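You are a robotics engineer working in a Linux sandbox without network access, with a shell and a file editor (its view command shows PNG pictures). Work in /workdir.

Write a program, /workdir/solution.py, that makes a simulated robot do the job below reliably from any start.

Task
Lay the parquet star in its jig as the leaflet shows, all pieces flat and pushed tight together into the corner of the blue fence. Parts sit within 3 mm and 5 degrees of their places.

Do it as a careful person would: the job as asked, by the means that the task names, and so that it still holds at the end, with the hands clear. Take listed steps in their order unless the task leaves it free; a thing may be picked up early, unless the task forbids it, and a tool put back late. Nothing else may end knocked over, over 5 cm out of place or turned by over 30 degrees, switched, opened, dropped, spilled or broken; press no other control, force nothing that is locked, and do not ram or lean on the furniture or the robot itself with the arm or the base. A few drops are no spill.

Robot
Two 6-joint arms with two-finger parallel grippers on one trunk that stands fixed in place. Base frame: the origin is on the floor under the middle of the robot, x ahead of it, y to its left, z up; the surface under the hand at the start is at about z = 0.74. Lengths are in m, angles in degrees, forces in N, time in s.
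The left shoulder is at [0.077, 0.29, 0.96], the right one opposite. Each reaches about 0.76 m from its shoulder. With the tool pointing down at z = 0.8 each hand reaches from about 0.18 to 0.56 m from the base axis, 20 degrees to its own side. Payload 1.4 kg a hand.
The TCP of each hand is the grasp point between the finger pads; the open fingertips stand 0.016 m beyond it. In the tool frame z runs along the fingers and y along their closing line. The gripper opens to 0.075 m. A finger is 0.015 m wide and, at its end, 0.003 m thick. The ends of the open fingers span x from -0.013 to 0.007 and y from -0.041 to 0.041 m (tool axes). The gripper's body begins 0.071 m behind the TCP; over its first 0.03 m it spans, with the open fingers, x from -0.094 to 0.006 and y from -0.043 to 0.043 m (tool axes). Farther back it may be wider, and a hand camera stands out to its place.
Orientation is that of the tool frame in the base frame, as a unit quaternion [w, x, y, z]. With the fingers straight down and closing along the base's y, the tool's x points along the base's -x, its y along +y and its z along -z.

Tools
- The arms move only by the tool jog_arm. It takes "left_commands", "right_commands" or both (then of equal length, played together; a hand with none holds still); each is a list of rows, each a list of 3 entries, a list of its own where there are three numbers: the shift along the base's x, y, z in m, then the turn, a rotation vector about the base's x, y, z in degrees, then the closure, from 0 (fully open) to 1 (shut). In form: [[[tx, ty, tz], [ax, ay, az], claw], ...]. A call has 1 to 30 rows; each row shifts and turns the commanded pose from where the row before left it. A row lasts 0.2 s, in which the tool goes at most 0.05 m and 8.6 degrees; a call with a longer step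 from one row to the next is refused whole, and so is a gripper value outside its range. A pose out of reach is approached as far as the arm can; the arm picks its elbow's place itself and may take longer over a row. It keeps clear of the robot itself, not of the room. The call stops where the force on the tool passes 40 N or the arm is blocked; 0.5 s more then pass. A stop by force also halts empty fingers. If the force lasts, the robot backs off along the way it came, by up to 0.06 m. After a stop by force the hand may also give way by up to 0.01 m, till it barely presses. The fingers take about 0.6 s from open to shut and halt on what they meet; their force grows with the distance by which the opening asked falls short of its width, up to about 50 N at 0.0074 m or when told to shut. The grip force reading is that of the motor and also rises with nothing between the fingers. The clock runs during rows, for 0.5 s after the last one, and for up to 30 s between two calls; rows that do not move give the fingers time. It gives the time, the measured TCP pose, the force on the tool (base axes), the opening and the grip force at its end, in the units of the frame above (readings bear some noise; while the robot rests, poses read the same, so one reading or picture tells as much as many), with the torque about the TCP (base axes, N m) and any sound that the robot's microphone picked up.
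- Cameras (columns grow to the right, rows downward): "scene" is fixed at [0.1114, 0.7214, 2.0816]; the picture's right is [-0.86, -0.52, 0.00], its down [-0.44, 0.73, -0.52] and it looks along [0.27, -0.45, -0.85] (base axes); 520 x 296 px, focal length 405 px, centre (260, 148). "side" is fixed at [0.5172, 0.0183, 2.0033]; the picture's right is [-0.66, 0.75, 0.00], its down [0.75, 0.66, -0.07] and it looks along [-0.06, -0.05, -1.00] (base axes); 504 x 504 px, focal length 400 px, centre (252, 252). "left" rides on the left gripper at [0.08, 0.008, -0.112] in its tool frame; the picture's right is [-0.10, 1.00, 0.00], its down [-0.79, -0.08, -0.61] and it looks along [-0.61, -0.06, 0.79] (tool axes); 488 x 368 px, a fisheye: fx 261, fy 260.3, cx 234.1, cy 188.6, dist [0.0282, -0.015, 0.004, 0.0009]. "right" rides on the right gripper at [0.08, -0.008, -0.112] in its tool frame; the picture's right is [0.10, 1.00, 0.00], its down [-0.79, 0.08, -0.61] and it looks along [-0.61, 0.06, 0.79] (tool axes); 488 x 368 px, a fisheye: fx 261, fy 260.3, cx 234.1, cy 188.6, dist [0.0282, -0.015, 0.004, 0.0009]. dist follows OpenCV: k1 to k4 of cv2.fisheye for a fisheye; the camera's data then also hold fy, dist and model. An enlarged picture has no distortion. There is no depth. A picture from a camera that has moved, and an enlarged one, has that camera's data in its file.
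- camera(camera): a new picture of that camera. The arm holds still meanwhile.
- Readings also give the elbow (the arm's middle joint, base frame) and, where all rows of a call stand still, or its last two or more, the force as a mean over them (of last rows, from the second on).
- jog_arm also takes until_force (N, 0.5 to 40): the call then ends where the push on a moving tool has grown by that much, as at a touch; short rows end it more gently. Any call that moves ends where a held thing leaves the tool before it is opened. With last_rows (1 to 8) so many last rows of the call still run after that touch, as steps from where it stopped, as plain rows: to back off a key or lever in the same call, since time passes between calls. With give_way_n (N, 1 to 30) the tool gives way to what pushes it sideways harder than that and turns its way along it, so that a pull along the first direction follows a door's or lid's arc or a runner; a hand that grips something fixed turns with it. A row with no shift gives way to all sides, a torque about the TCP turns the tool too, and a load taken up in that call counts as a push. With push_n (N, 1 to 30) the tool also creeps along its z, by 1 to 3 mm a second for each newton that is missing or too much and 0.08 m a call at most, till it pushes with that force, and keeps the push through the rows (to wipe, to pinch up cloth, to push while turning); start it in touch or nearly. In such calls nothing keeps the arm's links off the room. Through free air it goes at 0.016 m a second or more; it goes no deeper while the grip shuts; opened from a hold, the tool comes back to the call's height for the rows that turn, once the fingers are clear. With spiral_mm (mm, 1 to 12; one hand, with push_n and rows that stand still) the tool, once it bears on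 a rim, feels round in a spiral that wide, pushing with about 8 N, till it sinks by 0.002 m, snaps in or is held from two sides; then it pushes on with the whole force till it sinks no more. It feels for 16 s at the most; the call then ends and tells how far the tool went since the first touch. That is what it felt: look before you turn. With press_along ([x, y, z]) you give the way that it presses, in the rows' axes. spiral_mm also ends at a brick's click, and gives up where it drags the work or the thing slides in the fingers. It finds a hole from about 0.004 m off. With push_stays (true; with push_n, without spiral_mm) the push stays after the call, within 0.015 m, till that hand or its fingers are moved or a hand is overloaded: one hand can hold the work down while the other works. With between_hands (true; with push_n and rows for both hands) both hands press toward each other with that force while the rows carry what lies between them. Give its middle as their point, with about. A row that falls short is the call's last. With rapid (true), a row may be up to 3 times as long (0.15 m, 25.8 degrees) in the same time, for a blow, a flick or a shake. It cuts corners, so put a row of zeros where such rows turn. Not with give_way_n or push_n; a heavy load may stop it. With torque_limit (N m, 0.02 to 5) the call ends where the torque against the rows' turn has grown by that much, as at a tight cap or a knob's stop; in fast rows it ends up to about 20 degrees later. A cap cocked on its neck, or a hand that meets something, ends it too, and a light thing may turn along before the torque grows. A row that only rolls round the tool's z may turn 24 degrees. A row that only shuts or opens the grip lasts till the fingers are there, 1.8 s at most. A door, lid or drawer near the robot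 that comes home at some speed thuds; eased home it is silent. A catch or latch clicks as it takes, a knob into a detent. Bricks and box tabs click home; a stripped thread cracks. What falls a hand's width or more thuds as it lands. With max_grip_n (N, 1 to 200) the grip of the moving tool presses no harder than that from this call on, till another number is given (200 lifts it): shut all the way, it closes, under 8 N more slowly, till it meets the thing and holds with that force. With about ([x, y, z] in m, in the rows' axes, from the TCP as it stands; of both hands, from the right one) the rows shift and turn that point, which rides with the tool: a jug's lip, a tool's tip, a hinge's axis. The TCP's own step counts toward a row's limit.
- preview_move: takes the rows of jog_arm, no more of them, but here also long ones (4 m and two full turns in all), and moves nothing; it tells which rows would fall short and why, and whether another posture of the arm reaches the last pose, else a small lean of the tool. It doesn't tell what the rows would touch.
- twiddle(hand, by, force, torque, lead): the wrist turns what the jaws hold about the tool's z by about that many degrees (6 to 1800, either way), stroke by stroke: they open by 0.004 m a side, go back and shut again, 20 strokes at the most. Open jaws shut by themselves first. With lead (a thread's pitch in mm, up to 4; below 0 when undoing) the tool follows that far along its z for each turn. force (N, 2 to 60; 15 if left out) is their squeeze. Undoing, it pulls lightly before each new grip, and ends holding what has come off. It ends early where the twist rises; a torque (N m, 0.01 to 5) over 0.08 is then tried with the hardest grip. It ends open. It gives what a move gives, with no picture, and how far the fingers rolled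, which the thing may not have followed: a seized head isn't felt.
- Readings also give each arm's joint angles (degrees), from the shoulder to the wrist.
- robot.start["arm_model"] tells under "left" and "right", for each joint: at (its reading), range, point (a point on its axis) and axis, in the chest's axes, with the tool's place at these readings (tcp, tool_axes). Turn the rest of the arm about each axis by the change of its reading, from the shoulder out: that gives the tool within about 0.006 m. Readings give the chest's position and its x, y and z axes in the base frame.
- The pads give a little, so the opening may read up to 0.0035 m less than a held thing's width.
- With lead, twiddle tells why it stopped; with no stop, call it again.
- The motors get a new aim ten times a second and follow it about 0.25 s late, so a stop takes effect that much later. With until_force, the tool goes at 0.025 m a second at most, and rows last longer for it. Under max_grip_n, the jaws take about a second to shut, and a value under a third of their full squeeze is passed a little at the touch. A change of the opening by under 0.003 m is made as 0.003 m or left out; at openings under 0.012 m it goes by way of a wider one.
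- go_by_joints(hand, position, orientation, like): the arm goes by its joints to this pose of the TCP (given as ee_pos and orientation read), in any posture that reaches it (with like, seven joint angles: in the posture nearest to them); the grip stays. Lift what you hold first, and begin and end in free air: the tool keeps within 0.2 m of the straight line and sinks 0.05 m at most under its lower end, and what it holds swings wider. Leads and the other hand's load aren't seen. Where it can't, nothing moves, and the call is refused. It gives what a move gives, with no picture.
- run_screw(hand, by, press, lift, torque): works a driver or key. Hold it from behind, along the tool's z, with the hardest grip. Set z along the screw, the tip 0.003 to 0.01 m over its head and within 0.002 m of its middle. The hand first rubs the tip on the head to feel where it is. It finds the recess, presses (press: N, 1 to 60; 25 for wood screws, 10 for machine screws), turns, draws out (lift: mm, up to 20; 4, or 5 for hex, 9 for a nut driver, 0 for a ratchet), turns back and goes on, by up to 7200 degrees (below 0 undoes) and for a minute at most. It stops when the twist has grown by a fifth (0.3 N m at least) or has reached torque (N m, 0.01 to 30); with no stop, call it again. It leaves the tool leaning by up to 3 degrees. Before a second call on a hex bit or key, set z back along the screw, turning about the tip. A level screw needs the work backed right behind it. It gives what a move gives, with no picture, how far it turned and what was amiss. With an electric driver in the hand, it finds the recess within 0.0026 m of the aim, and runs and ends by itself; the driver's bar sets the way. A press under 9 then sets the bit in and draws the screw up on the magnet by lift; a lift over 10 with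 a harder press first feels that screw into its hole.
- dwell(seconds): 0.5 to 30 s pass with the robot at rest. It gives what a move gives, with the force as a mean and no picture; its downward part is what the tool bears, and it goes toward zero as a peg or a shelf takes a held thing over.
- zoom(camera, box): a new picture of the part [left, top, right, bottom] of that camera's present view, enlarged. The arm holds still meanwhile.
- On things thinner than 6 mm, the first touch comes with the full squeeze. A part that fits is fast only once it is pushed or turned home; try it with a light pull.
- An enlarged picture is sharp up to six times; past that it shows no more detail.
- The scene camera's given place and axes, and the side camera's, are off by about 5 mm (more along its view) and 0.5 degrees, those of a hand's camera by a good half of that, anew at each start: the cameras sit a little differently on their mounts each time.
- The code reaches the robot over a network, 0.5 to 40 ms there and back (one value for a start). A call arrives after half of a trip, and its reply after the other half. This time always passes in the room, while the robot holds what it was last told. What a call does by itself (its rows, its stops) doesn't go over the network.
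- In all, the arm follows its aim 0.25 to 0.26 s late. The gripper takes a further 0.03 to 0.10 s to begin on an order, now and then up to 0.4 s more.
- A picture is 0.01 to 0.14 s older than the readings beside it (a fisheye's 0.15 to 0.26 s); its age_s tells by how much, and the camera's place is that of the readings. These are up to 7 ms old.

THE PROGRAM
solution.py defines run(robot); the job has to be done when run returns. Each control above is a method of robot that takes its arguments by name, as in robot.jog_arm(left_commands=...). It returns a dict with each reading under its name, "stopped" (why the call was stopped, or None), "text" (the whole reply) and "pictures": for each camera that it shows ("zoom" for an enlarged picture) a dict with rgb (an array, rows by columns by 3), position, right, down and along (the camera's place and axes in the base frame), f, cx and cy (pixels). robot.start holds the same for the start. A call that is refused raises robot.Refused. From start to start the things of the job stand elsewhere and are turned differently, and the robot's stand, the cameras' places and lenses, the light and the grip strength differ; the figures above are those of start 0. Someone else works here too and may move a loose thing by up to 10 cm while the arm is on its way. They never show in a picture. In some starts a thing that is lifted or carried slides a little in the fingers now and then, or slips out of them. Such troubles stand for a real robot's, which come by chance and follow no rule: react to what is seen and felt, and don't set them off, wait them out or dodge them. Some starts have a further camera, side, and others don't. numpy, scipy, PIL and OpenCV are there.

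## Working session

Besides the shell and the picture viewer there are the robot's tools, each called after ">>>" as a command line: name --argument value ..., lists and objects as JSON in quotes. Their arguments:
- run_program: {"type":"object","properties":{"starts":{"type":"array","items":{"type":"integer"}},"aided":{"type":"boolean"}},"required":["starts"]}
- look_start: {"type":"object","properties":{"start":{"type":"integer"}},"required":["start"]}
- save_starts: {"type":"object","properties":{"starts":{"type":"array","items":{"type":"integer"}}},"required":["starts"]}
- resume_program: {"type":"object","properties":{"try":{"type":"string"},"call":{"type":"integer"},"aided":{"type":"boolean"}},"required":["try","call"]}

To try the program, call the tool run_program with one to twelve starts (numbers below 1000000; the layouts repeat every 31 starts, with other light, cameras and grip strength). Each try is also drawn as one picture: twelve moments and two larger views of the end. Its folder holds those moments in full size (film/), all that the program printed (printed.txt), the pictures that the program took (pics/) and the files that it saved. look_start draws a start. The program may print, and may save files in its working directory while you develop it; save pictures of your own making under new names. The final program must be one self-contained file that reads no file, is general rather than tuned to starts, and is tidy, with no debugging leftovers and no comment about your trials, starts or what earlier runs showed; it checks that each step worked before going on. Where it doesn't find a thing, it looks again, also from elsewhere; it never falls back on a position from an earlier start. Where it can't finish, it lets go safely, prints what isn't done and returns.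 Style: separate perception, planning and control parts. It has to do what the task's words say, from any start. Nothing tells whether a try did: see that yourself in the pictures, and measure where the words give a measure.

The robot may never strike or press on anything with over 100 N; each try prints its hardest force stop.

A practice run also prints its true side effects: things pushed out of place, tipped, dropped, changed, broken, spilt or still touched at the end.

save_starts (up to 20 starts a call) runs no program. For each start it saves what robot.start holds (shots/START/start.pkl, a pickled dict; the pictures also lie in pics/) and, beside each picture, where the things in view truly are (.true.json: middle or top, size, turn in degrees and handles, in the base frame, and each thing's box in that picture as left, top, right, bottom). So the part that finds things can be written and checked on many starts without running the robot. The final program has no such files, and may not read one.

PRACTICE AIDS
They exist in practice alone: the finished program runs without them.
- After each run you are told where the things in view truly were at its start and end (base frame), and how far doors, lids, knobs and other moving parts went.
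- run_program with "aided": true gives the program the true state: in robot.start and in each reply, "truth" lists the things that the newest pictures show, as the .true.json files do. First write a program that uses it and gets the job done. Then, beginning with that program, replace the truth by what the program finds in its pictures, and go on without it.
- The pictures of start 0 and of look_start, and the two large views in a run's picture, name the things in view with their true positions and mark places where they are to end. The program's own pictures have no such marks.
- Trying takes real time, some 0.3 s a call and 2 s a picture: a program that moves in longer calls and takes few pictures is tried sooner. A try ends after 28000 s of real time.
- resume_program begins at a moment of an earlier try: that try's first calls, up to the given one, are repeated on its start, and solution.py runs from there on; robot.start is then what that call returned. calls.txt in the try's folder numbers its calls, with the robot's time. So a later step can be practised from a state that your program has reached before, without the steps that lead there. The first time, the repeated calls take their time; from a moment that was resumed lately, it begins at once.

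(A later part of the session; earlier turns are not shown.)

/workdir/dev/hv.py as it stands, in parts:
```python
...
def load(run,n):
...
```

View /tmp/b.png

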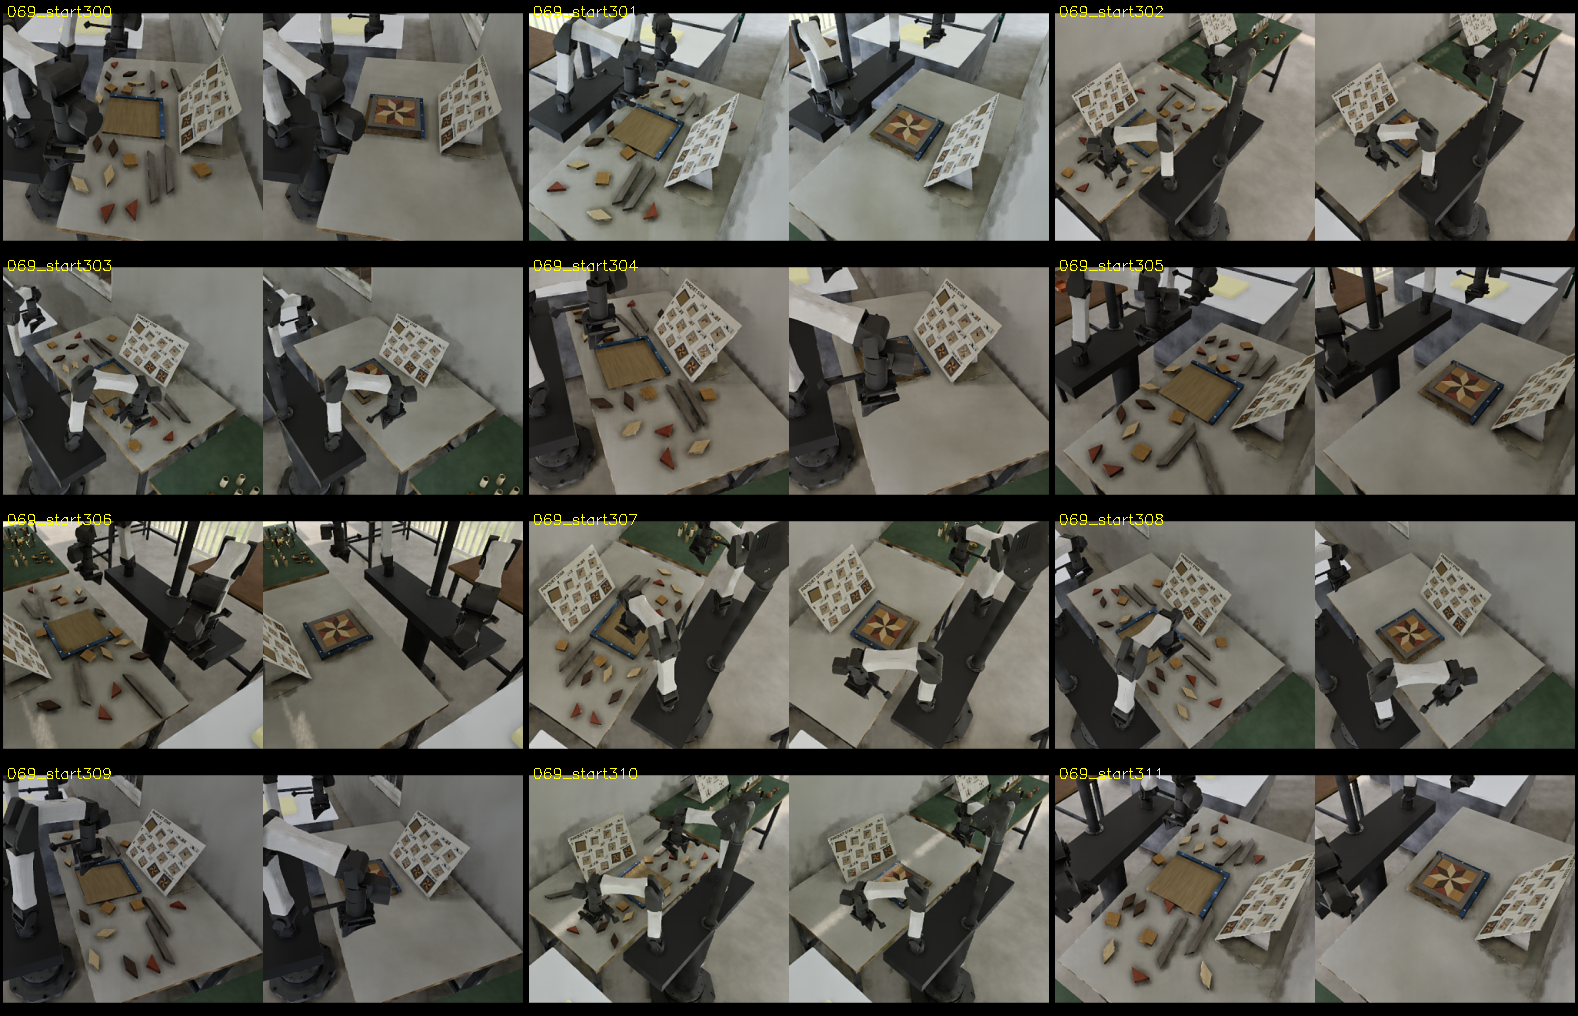

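View /tmp/a1.png

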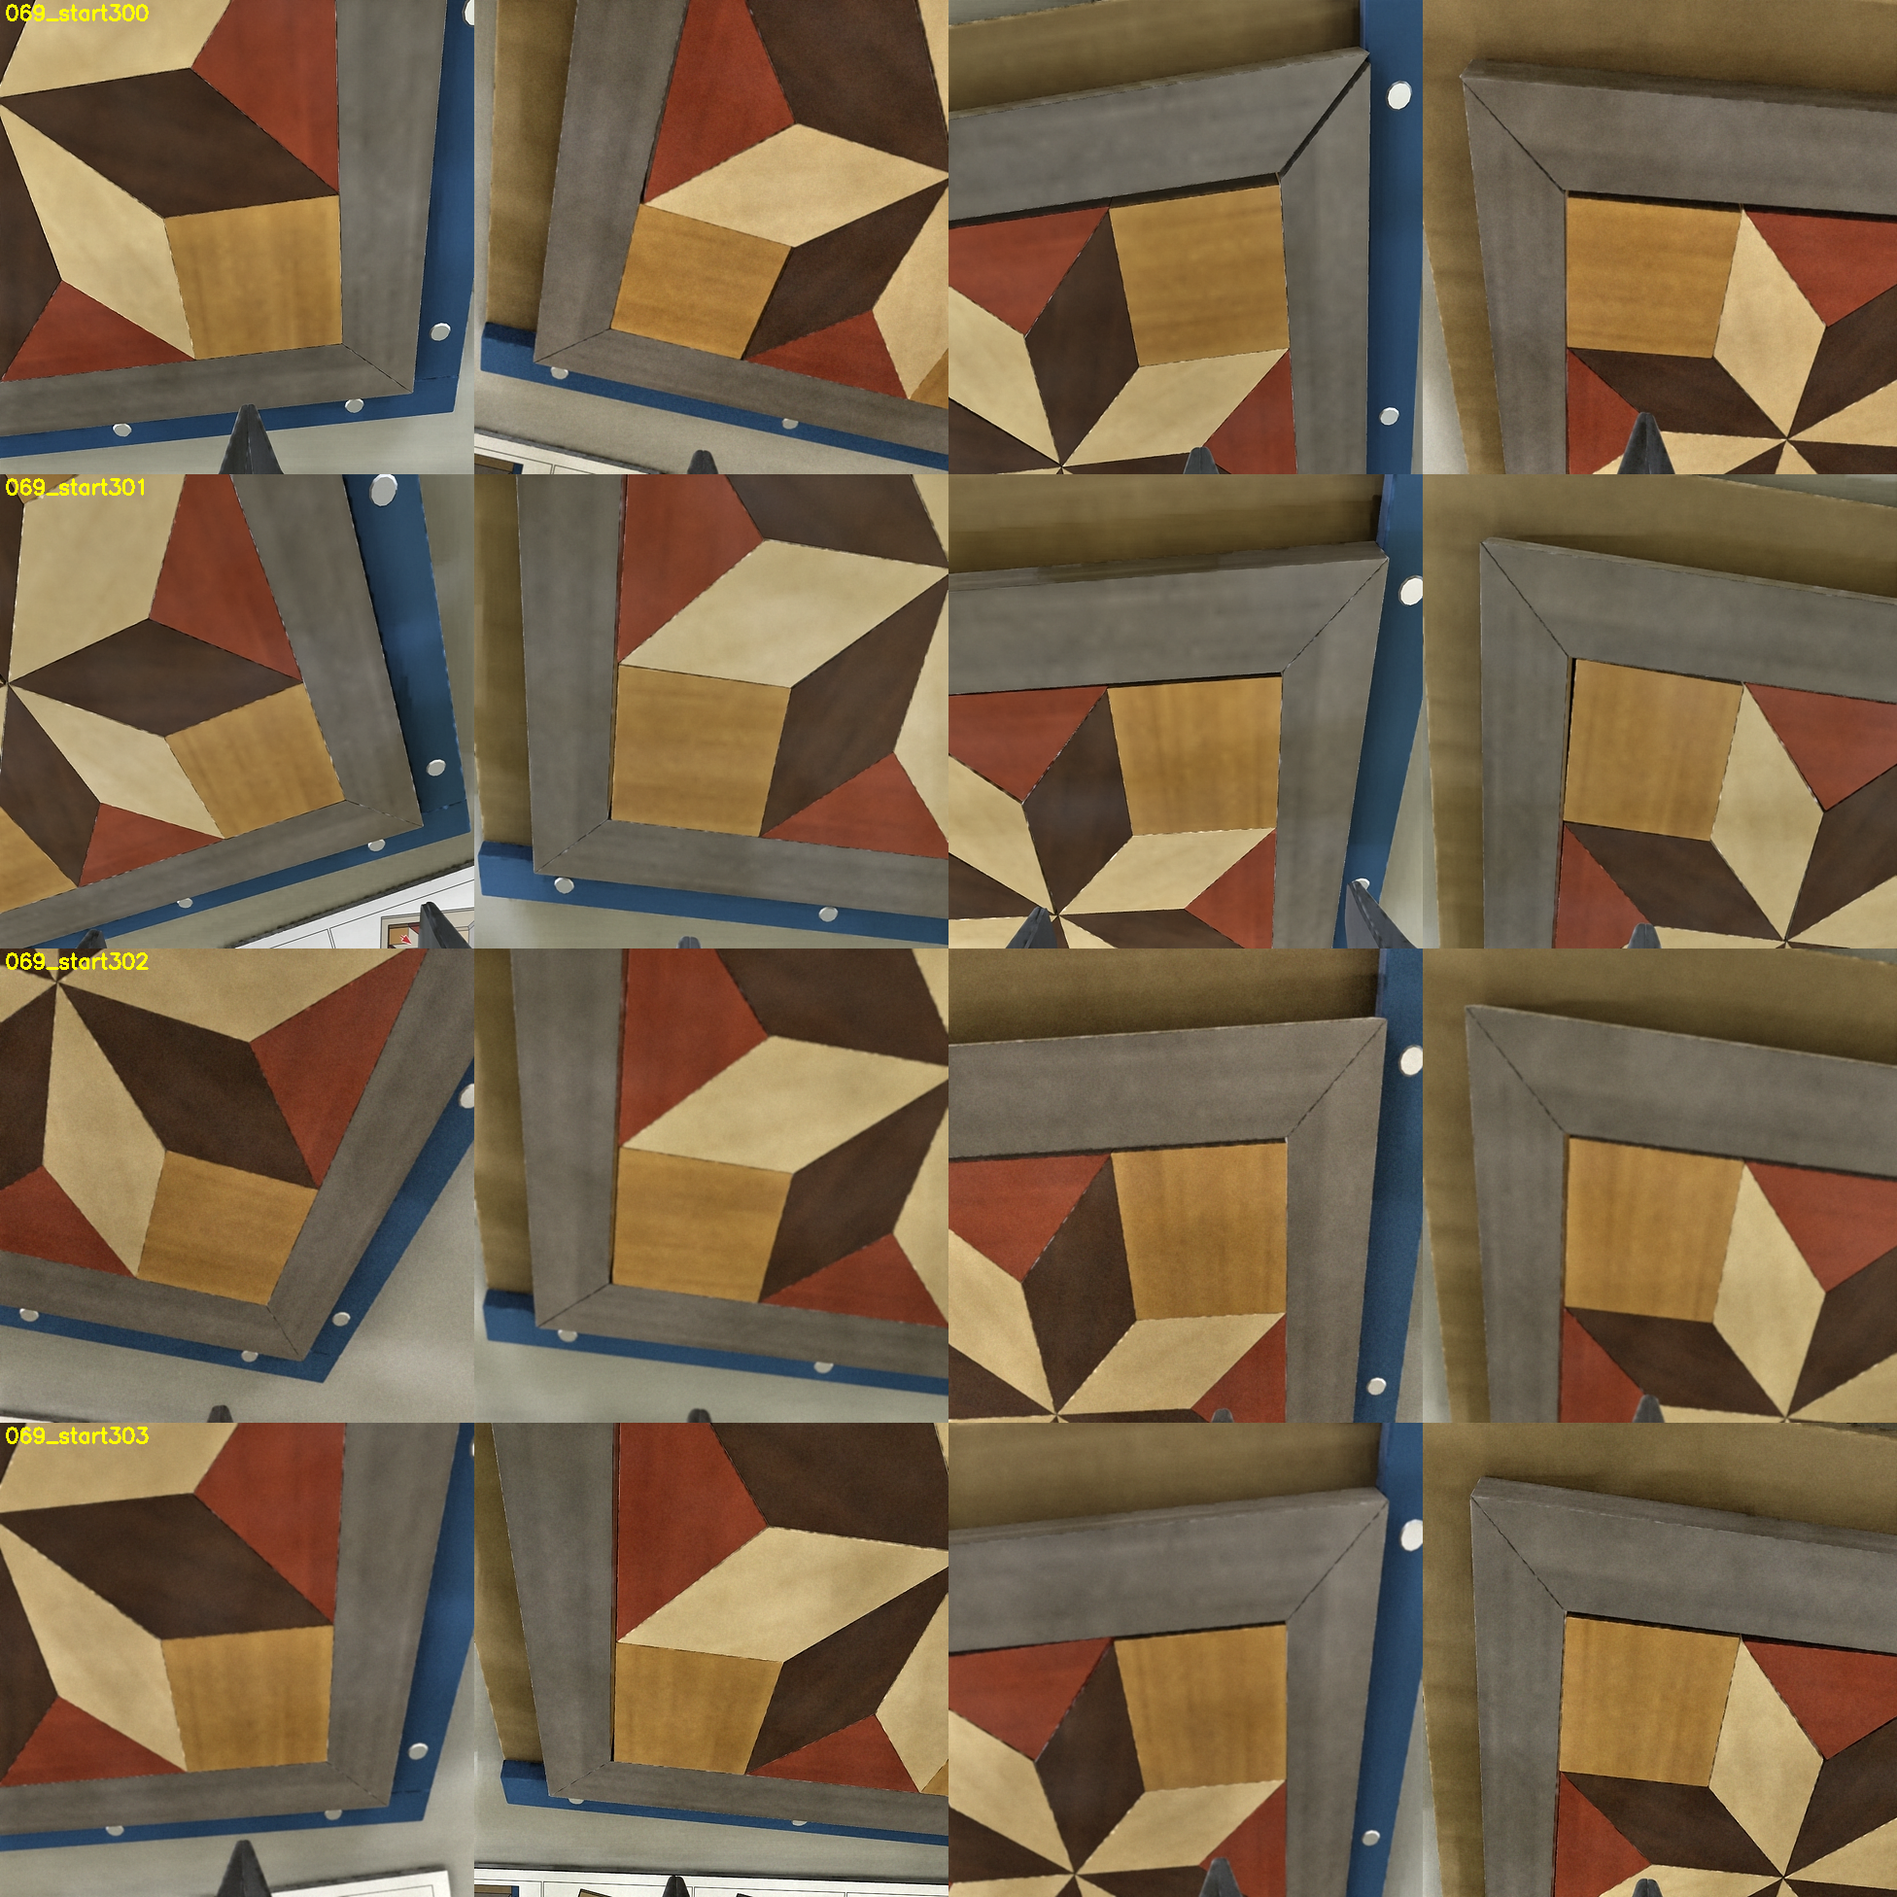

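View /tmp/a2.png

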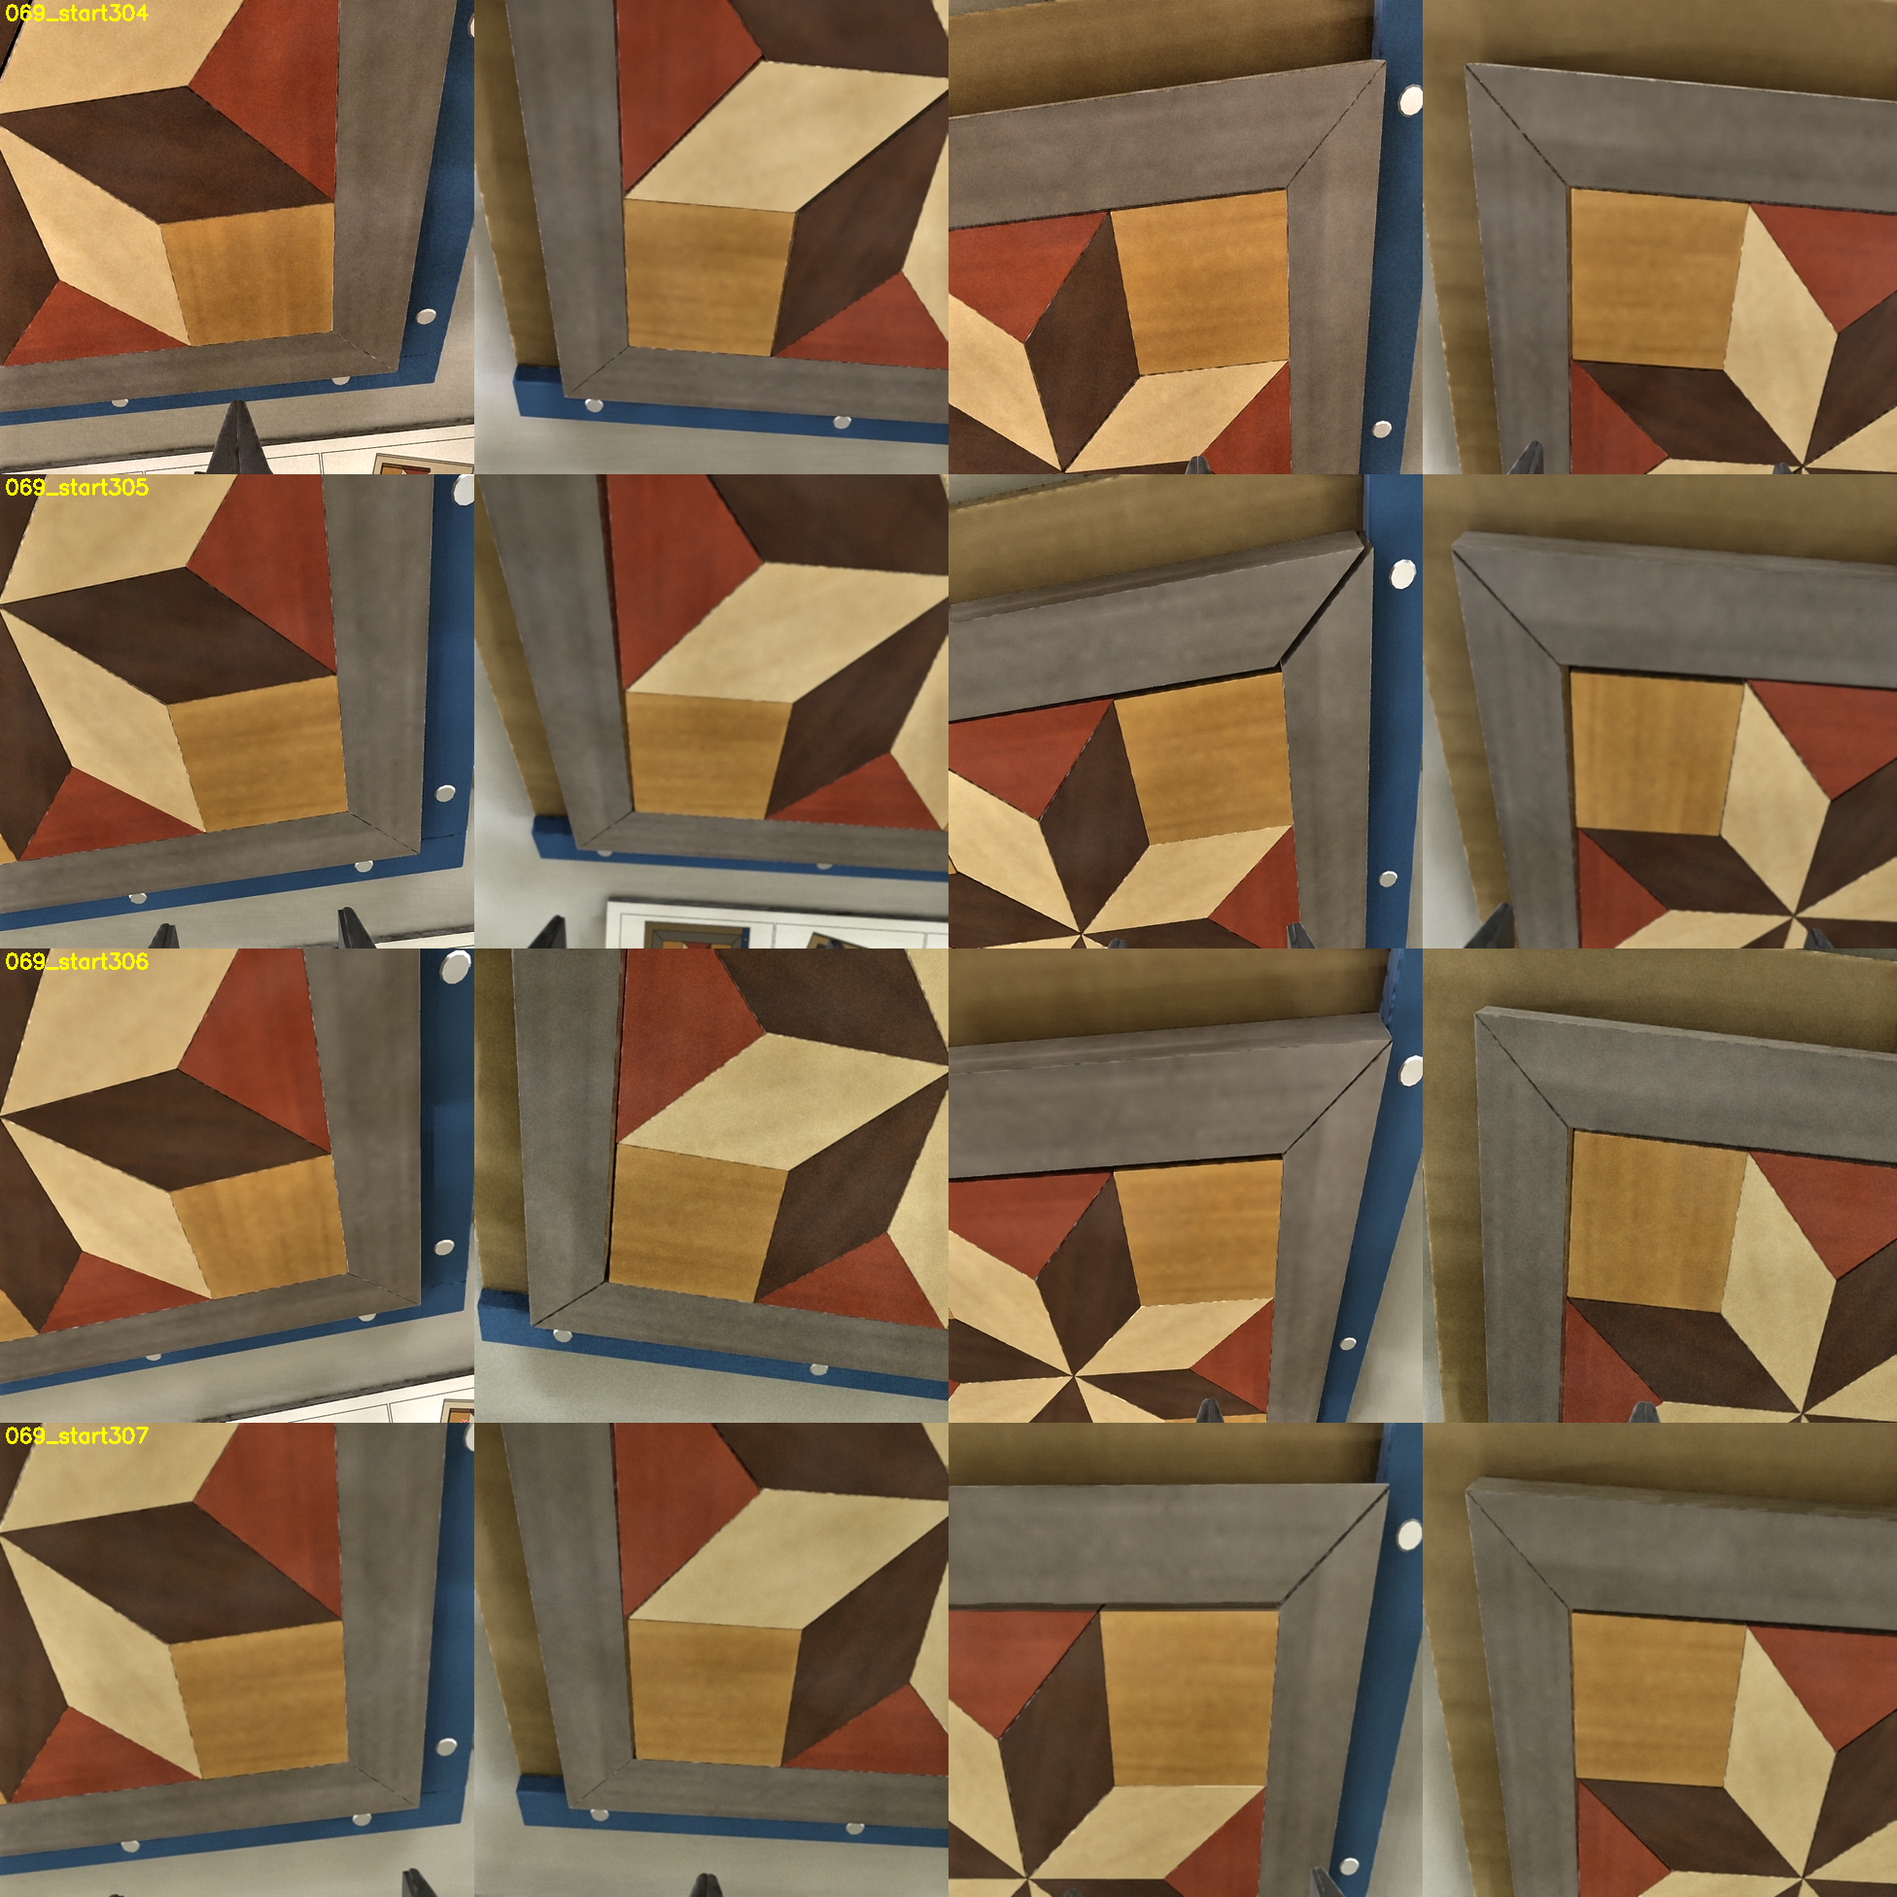

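View /tmp/a3.png

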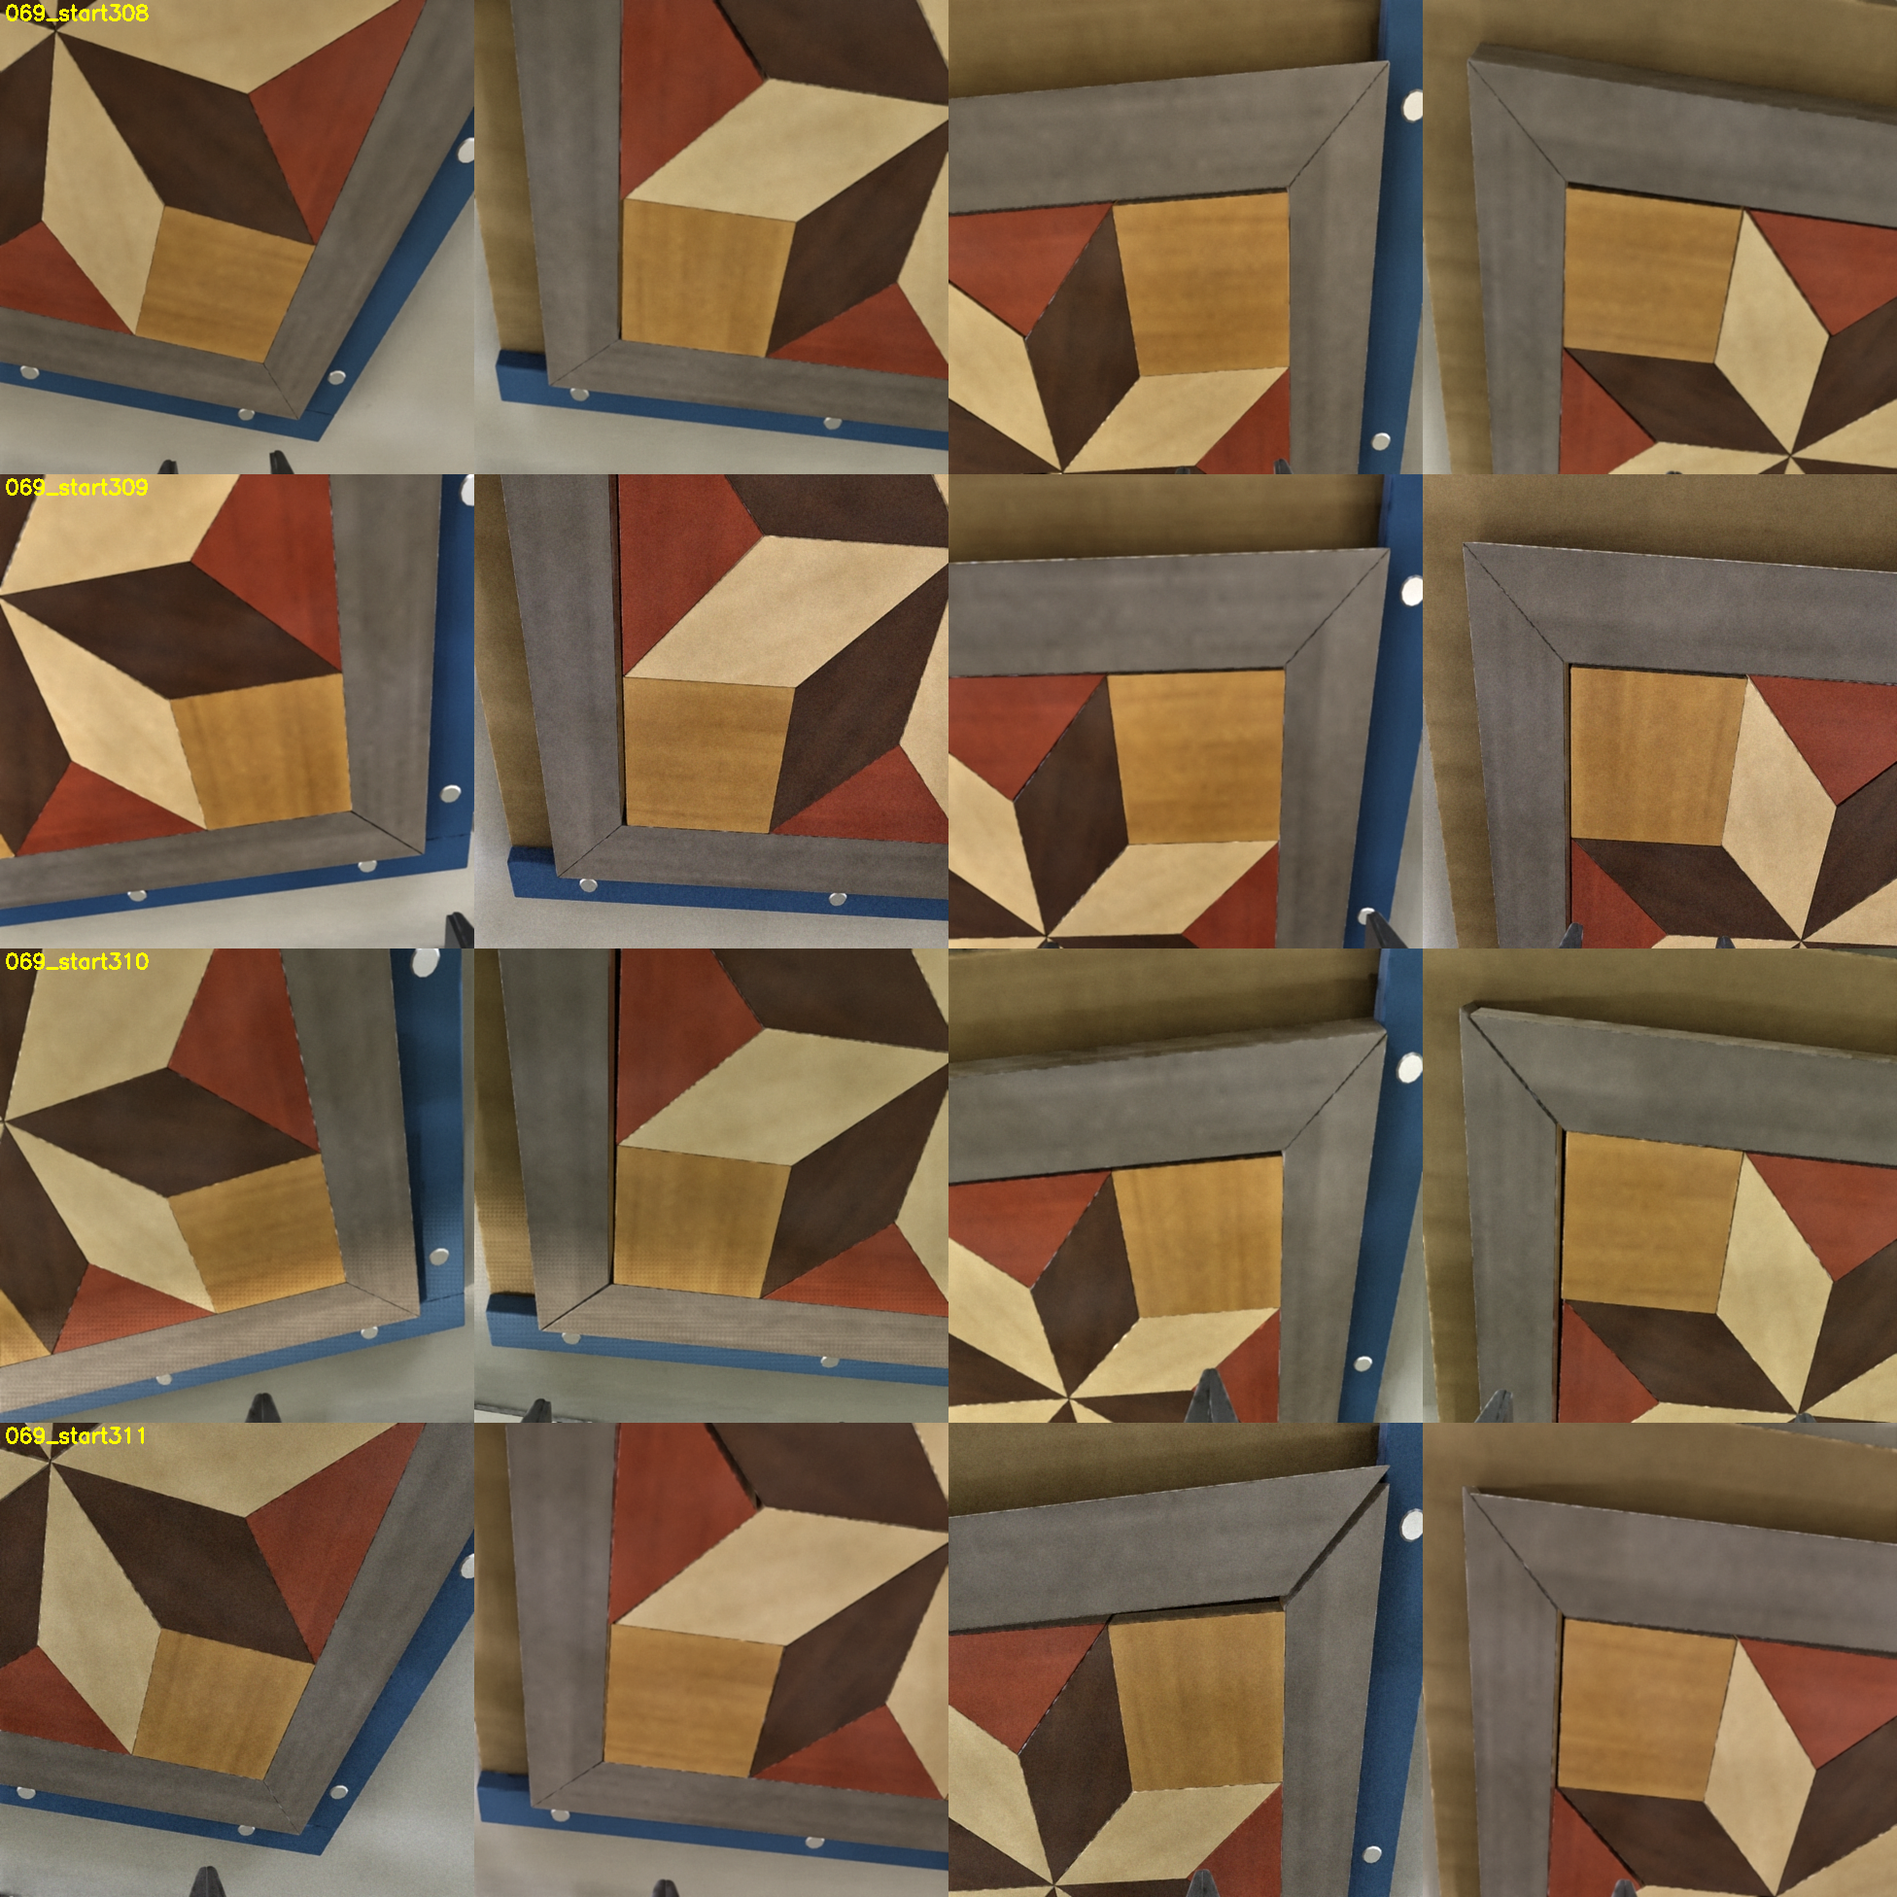

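```bash
cd /workdir/dev; cat > /tmp/z.py <<'E'
import sys,glob,json,cv2,numpy as np
rows=[]
for d in sys.argv[1:]:
    fs=[f for f in sorted(glob.glob(d+'/pics/*_zoom.json'),key=lambda f:int(f.split('/')[-1].split('_')[0])) if json.load(open(f))['position'][2]<1.4][-2:]
    ims=[]
    for f in fs:
        i=cv2.imread(f[:-4]+'png'); print(f,i.shape)
        i=cv2.resize(i,(976,976),interpolation=cv2.INTER_CUBIC)[60:560]
        ims.append(np.clip(i.astype(np.float32)*110/np.median(i),0,255).astype(np.uint8))
    rows.append(np.hstack(ims))
cv2.imwrite('/tmp/a.png',np.vstack(rows))
E
python /tmp/z.py ../runs/069_start300 ../runs/069_start305 ../runs/069_start311; cat ../src/h_job.py
```

```text
../runs/069_start300/pics/889_zoom.json (488, 488, 3)
../runs/069_start300/pics/894_zoom.json (488, 488, 3)
../runs/069_start305/pics/773_zoom.json (488, 488, 3)
../runs/069_start305/pics/778_zoom.json (488, 488, 3)
../runs/069_start311/pics/1017_zoom.json (488, 488, 3)
../runs/069_start311/pics/1022_zoom.json (488, 488, 3)
from g_control import *

# ======================================================================================
# The job
# ======================================================================================

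# Views of the table for the left hand, mirrored for the right: x, y, z, heading, tilt.
SURVEY = [(0.45, 0.17, 0.93, -20, 10), (0.52, 0.15, 0.91, -35, 18), (0.60, 0.34, 0.93, 0, 28),
          (0.50, 0.36, 0.93, 0, 10), (0.38, 0.18, 0.93, -10, 0), (0.38, 0.45, 0.93, 5, 0), (0.26, 0.36, 0.95, 0, 0)]
WIDER_SURVEY = [(0.26, 0.14, 0.93, -25, 0), (0.26, 0.56, 0.93, 25, 0), (0.40, 0.57, 0.91, 25, 10),
                (0.53, 0.52, 0.90, 20, 24), (0.63, 0.40, 0.88, -5, 35), (0.60, 0.20, 0.90, -20, 32),
                (0.50, 0.30, 0.90, -50, 15), (0.36, 0.02, 0.92, -30, 5)]
PARKED = (0.26, 0.42, 0.95, 0, 0)
# The error that a laid piece may keep, by the number of tries that did not lessen it.
ALLOWANCES = np.array([1.5, 1.8, 2.4, 2.4, 2.4, 2.4, 3, 3, 3, 4, 4, 4, 4, 6, 6, 6, 6, 12]) * MM
NEARLY_THERE = 25 * MM
STEPS_PER_SLOT, MOST_REVIEWS = 90, 5
# Where a lost piece is sought, and how clearly it has to show after each of these views.
SEEK_OFFSETS, SEEK_REACH = 0.08 * np.array([(0, 0), (-1, 0), (0, 1), (1, 0), (0, -1)]), 0.14
SEEK_RATES = (1.5, 1.3, 1.2, 1.05, 0.8)
BOARD_QUARTERS = np.array(list(itertools.product((-0.22, -0.04), repeat=2)))


def sided(hand, view):
    x, y, z, heading, tilt = view
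    return posture((x, y * HANDS[hand], z), heading * HANDS[hand] * DEG, tilt * DEG)


class Unfinished(Exception):
    """The job cannot be brought to its end."""


class Job:
    def __init__(self, robot):
        self.world = World(robot.start)
        self.arms = {hand: Arm(robot, self.world, hand) for hand in HANDS}
        self.arm = self.arms["right"]
        self.rng = np.random.default_rng(0)
        self.laid = {}
        self.setbacks = Counter()
        self.handled = None

    def use(self, hand):
        """Makes this the working arm, with the other out of its way."""
        if hand != self.arm.hand:
            self.park(self.arm)
            self.arm = self.arms[hand]
        return self.arm

    def park(self, arm):
        goal = sided(arm.hand, PARKED)
        if length(goal[:3] - arm.posture[:3]) > 0.1:
            arm.travel(goal)

    # ---- looking

    def all_found(self):
        return all(self.world.count(shape) >= PIECES_PER_SHAPE for shape in PIECE_SHAPES)

    def survey(self):
        for hand in HANDS:
            arm = self.use(hand)
            for index, view in enumerate(SURVEY):
                arm.travel(sided(hand, view), MAX_OPENING)
                picture = arm.look(calibrate=True)
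                if self.world.jig and index < 4:
                    self.world.leaflet.watch(picture, self.world.jig)
        self.search_table(WIDER_SURVEY)
        if not self.world.jig:
            raise Unfinished("the jig was not found")
        self.world.note_area()

    def search_table(self, views):
        """Looks from more places, each time a little differently, till every piece is found."""
        for hand in sorted(HANDS, key=lambda hand: hand != self.arm.hand):
            for view in views:
                if self.all_found():
                    return
                self.use(hand).travel(sided(hand, view + self.rng.uniform(-1, 1, 5) * (0.015, 0.03, 0.01, 12, 2)))
                self.world.discover_faint(hand, self.arm.look())

    def inspect(self, hand, piece, near=None, shunned=()):
        """Looks at where a piece should be, from elsewhere if need be; tells whether it lies flat there."""
        tried, top = [], piece.top
        for _ in range(3):
            view = self.look_at(hand, piece.top if piece.present else top, near, [*shunned, *tried])
            tried.append(self.arm.posture)
            if piece.seen_at < self.world.pictures:
                self.world.loosen(piece, UNSURE / 2)
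            elif not self.world.surprised:
                break
        piece.present &= piece.seen_at > self.world.pictures - len(tried) and not piece.on_edge
        piece.propped = piece.present and self.lies_on_fence(piece, view)
        if piece.present and piece.score < CLEAR_SCORE and piece.on_edge is None:
            piece.present = self.lies_flat(piece, view)
        part_overlaps(self.world)
        return piece.present

    def look_again(self, hand, piece):
        """Measures a piece anew from elsewhere, when nothing can be done for it as it seems to lie."""
        self.world.loosen(piece, UNSURE / 8)
        self.inspect(hand, piece, shunned=[self.arms[hand].posture])

    def lies_flat(self, piece, view):
        """Checks a piece that does not show clearly, as it may lean or lie on others."""
        views, tried, top = [view], [], piece.top
        while not StraySearch(self.world, views, piece, top.mean(0)[:2], 30 * MM).best().flat:
            if len(views) == 3:
                return False
            tried.append(self.arm.posture)
            views.append(self.look_at(self.arm.hand, top, shunned=tried))
        return True

    def lies_on_fence(self, piece, view):
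        """Whether this view and one from elsewhere, both enlarged, show a strip with a tip on top of the fence."""
        def shows_it(whole):
            return self.world.seems_propped(self.arm.enlarge(whole, piece.top), piece)

        fences = [placed(fence, self.world.jig.pose) for fence in FENCES]
        if piece.shape is not STRIP or piece.level != BOARD or least_gap(piece.outline, fences) > 6 * MM:
            return False
        return shows_it(view) and shows_it(self.look_at(self.arm.hand, piece.top, shunned=[self.arm.posture]))

    def look_at(self, hand, corners, near=None, shunned=(), distance=0.19):
        arm = self.use(hand)
        arm.travel(viewpoint(self.world, hand, corners, arm.posture if near is None else near, shunned, distance))
        return arm.look()

    def nearest_hand(self, point):
        return min(HANDS, key=lambda hand: length(point[:2] - shoulder(hand)[:2]) - 0.08 * (hand == self.arm.hand))

    def seek(self, piece, shift=(0, 0)):
        """Looks all round where a piece was last, or so far from there, and sees to it that it lies flat.

        Tells whether it turned up.
        """
        top, views = piece.top + (*shift, 0), []
        offsets = SEEK_OFFSETS + self.rng.normal(0, 0.015 * min(piece.searches, 2), SEEK_OFFSETS.shape)
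        for offset, least_rate in zip(offsets, SEEK_RATES):
            corners = top + (*offset, 0)
            views.append(self.look_at(self.nearest_hand(corners.mean(0)), corners, distance=0.26))
            if piece.present:
                top = piece.top
                if piece.score > CLEAR_SCORE and not piece.on_edge or self.inspect(self.arm.hand, piece):
                    return True
            elif not self.world.is_missing(piece):
                return True
            stray = StraySearch(self.world, views, piece, top.mean(0)[:2], SEEK_REACH).best()
            if stray.rate > least_rate and self.see_to(piece, stray):
                return True
        piece.searches += 1
        return False

    def just_seen(self, hand, piece):
        """Whether this hand's last picture, taken close by, showed the piece."""
        return (hand == self.arm.hand and piece.seen_at == self.world.pictures
                and length(self.arm.posture[:2] - piece.pose[:2]) < 0.12)

    def checked(self, planner):
        """A plan that is made, or made anew, after a close look with the hand that is to act."""
        plan = planner(tuple(HANDS), None)
        if plan is None or self.just_seen(plan.hand, plan.piece):
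            return plan, plan is None
        if not self.inspect(plan.hand, plan.piece, plan.posture):
            return None, False
        return planner((plan.hand,), plan.piece), False

    # ---- acting

    def carry(self, plan):
        """Carries a piece and tells whether it was put down where planned."""
        arm, piece, self.handled = self.use(plan.hand), plan.piece, plan.piece
        if not arm.pick(plan):
            self.world.loosen(piece, UNSURE / 2)
            self.inspect(plan.hand, piece)
            return False
        done = arm.put_down(plan.goal)
        if done:
            arm.let_go(UNSURE / 4)
        else:
            arm.put_back()
        return self.inspect(plan.hand, piece) and done

    def push(self, plan):
        arm, self.handled = self.use(plan.hand), plan.piece
        pushed = arm.drag(plan) if plan.drag else arm.push(plan)
        for piece, pose in plan.outcome.items():
            way = misfit(piece.shape, pose, piece.pose)
            if pushed:
                self.world.state[piece.index] = pose
            slack = (1.5 * MM if piece is plan.piece else 0.3 * MM) + 0.25 * way
            self.world.loosen(piece, slack * np.array([1, 1, 1.5 / piece.shape.radius]))
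        self.inspect(plan.hand, plan.piece)

    def see_to(self, piece, stray):
        """Looks at a stray piece from two sides, then rakes or lifts it unless it lies flat.

        Tells whether it was there and anything could be done.
        """
        plan = None if stray.flat else plan_remedy(self.world, piece, stray, self.rng)
        hand, corners = plan.hand if plan else self.nearest_hand(stray.middle), apply(stray.frame, piece.shape.corners)
        corners[:, 2] = corners[:, 2].max()
        views = [self.look_at(hand, corners, plan and plan.posture)]
        views.append(self.look_at(hand, corners, shunned=[self.arm.posture]))
        stray = StraySearch(self.world, views, piece, stray.middle[:2], 40 * MM).best()
        if stray.rate < SEEK_RATES[-1]:
            return False
        self.world.put_by(hand, piece, flat_pose(stray.frame), UNSURE / 4)
        if stray.flat and self.inspect(hand, piece):
            return True
        piece.present = False
        plan = plan_remedy(self.world, piece, stray, self.rng, [hand])
        if plan is None:
            return False
        piece.seen_to.append(piece.outline)
        if isinstance(plan, Rake):
            self.arm.rake(plan)
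            pose, piece.on_edge = np.r_[stray.middle[:2] + 0.8 * plan.stroke, piece.pose[2]], None
        else:
            pose = flat_pose(self.arm.rescue(plan, piece, stray) @ frame(MIDDLE))
        self.world.put(piece, pose)
        piece.present, piece.searches, self.handled = False, 0, piece
        return True

    # ---- the pattern

    def target(self, slot):
        """A slot's pose in the jig's frame for now."""
        if slot.leeway:
            later = SLOTS[SLOTS.index(slot) + 2]
            if later not in self.laid or self.error(later) > 3 * MM:
                return slot.pose - (slot.leeway, 0, 0)
        return slot.pose

    def error(self, slot):
        piece = self.laid[slot]
        offset = misfit(slot.shape, relative(self.world.jig.pose, piece.pose), self.target(slot))
        return offset + FENCE_HEIGHT * piece.propped

    def tolerance(self, slot):
        return 1.0 if self.target(slot) is slot.pose else 3.0

    def loose_pieces(self):
        return [piece for piece in self.world.pieces if piece.present and piece not in self.laid.values()]

    def in_the_way(self, slot, margin):
        """The loose pieces that lie on the board within a margin of a slot."""
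        outline = placed(slot.shape.outline, compose(self.world.jig.pose, slot.pose))
        return [piece for piece in self.loose_pieces() if piece.level == BOARD and gap(piece.outline, outline) < margin]

    def fetch(self, pieces):
        """Pushes one of these pieces toward where it can be gripped."""
        def lack(piece):
            others = [other.outline for other in self.world.pieces if other.present and other is not piece]
            return grip_lack(piece.shape, piece.pose, np.array(others), 0) + 10 * MM * self.setbacks[piece]

        def planner(hands, _):
            return plan_fetch(self.world, piece, margin, self.rng, hands) if piece.present else None

        piece = min(pieces, key=lack)
        self.setbacks[piece] += 1
        margin = min(10 + 4 * self.setbacks[piece], 30) * MM
        plan, hopeless = self.checked(planner)
        if plan:
            self.push(plan)
        elif hopeless and piece.present:
            self.look_again(self.nearest_hand(piece.pose), piece)

    def clearance(self, piece):
        """The room that the fingers need beside a piece; less will do for one that is hard to get at."""
        return 2.5 * MM if self.setbacks[piece] < 5 else MM

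    def move(self, pieces, target):
        """Takes one step toward having one of these pieces at target, or off the board with none.

        Gives the piece once it has been put down there.
        """
        def planner(hands, chosen):
            plans = [plan_carry(self.world, piece, target, self.rng, hands, self.clearance(piece))
                     for piece in ([chosen] if chosen else pieces)]
            return min(filter(None, plans), key=lambda plan: plan.cost + self.setbacks[plan.piece] / 2, default=None)

        plan, hopeless = self.checked(planner)
        if hopeless:
            self.fetch(pieces)
        elif plan and self.carry(plan):
            return plan.piece if plan.final else None
        elif plan:
            self.setbacks[plan.piece] += 1
        return None

    def search_everywhere(self, slot):
        """Searches the whole table for a piece that this slot lacks, then where it was lost and round the board."""
        self.setbacks[slot.shape] += 1
        if self.setbacks[slot.shape] > 5:
            raise Unfinished(f"a {slot.shape.name} is nowhere to be seen")
        self.search_table(SURVEY + WIDER_SURVEY)
        for piece in self.world.pieces:
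            if piece.shape is slot.shape and self.world.is_missing(piece):
                piece.seen_to.clear()
                for shift in [(0, 0), *(placed(BOARD_QUARTERS, self.world.jig.pose) - piece.pose[:2])]:
                    if self.seek(piece, shift):
                        return

    def take_stock(self, slots):
        """Forgets laid pieces that have left the board, and counts those as laid that lie nearly at these slots."""
        self.laid = {slot: piece for slot, piece in self.laid.items() if piece.level == BOARD}
        for slot in slots:
            place = compose(self.world.jig.pose, slot.pose)
            for piece in self.in_the_way(slot, NEARLY_THERE):
                if piece.shape is slot.shape and misfit(slot.shape, piece.pose, place) < NEARLY_THERE:
                    self.laid.setdefault(slot, piece)

    def fill(self, slot):
        """Takes one step toward having a piece at this slot."""
        kin = [piece for piece in self.loose_pieces() if piece.shape is slot.shape]
        in_the_way = self.in_the_way(slot, 45 * MM)
        if not kin:
            self.search_everywhere(slot)
        elif any(piece not in kin for piece in in_the_way) or len(in_the_way) > 1:
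            self.move(in_the_way, None)
        elif piece := self.move(in_the_way or kin, self.target(slot)):
            self.laid[slot] = piece

    def lay_anew(self, slot):
        """Tries to lift a piece that pushing does not seat, and to put it down again."""
        piece = self.laid.pop(slot)
        for _ in range(3):
            if piece.present and self.move([piece], self.target(slot)):
                self.laid[slot] = piece
                return

    def excess(self, slot):
        """A laid piece's error as a share of what it may keep."""
        return self.error(slot) / self.tolerance(slot) / ALLOWANCES[min(self.setbacks[slot], len(ALLOWANCES) - 1)]

    def tighten(self):
        """Takes one step toward having the laid pieces in their places; tells whether any was left."""
        def planner(hands, _):
            targets = {piece: (compose(self.world.jig.pose, self.target(slot)), 0.6 * MM * self.tolerance(slot) ** 1.5)
                       for slot, piece in self.laid.items() if piece.present}
            return plan_seating(self.world, targets, self.rng, hands)

        worst = max(self.laid, key=self.excess)
        if self.excess(worst) < 1:
            return False
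        if self.laid[worst].propped:
            self.lay_anew(worst)
            return True
        errors = {slot: self.error(slot) for slot in self.laid}
        plan, hopeless = self.checked(planner)
        if plan and not plan.piece.propped:
            self.push(plan)
        elif hopeless:
            self.look_again(self.arm.hand, self.laid[worst])
        progress = max(error - self.error(slot) for slot, error in errors.items() if error > errors[worst] / 2)
        if progress < 0.6 * MM + errors[worst] / 10:
            self.setbacks[worst] += 1
            if self.setbacks[worst] % 4 == 0 and self.excess(worst) > 1:
                self.lay_anew(worst)
        return True

    def account_for_all(self):
        """Takes one step toward knowing where every piece lies; tells whether any was left.

        The piece that was handled last comes first, since it may hide others.
        """
        missing = [piece for piece in self.world.pieces if not piece.present and (
            piece in self.laid.values() or self.world.is_missing(piece) and not piece.searches)]
        if not missing:
            return False
        piece = self.handled if self.handled in missing else missing[0]
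        if piece in self.laid.values():
            piece.present = piece is not self.handled
            if not (piece.present and self.inspect(self.arm.hand, piece)):
                self.laid = {slot: other for slot, other in self.laid.items() if other is not piece}
        else:
            self.seek(piece)
        return True

    def complete(self, slots):
        """Works till these slots are filled and tight."""
        for _ in range(STEPS_PER_SLOT):
            if self.account_for_all():
                continue
            self.take_stock(slots)
            empty = [slot for slot in slots if slot not in self.laid]
            intruders = [piece for slot in self.laid for piece in self.in_the_way(slot, -4 * MM)]
            if intruders:
                self.move(intruders, None)
            elif empty:
                self.fill(empty[0])
            elif not self.tighten():
                return
        raise Unfinished(f"piece {len(slots)} of {len(SLOTS)} ({slots[-1].shape.name}) could not be laid")

    def review(self):
        """Looks over the whole star anew: at the two strips that came last, and closely at each corner."""
        for piece in self.laid.values():
            self.world.loosen(piece, UNSURE / 10)
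        for slot in SLOTS[-2:] + [slot for slot in SLOTS if slot.shape is SQUARE]:
            hand, piece = "left" if slot.pose[1] > -0.6 * PANEL else "right", self.laid[slot]
            if slot.shape is STRIP:
                self.inspect(hand, piece)
            else:
                corner = raised(inset(piece.outline, -BORDER), BOARD + THICKNESS)
                view = self.look_at(hand, corner, distance=0.22)
                self.arm.enlarge(view, corner)
        part_overlaps(self.world)

    def do(self):
        """Lays the pieces in their order, then reviews the star till nothing needs putting right."""
        self.survey()
        for count in range(1, len(SLOTS) + 1):
            self.complete(SLOTS[:count])
        for reviews in range(MOST_REVIEWS):
            self.review()
            self.setbacks, self.handled = Counter(dict.fromkeys(SLOTS, reviews)), None
            self.complete(SLOTS)
            if self.handled is None:
                return

    def undone(self):
        """The pieces that are not in their places, by their numbers in the order of laying."""
        return [f"{number} ({slot.shape.name})" for number, slot in enumerate(SLOTS, 1)
                if slot not in self.laid or self.error(slot) > 3 * MM]

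    def withdraw(self):
        """Puts back what is still held and takes the hands out of the way."""
        self.arm.recover()
        if self.arm.load:
            self.arm.put_back()
        self.park(self.arm)


def run(robot):
    job = Job(robot)
    try:
        job.do()
    except Exception as trouble:
        print(f"Stopped: {trouble}.")
    undone = job.undone()
    print(f"Not in place: pieces {', '.join(undone)}." if undone else "The parquet star is laid.")
    try:
        job.withdraw()
    except robot.Refused as refusal:
        print(f"The hand could not be taken away: {refusal}")
```

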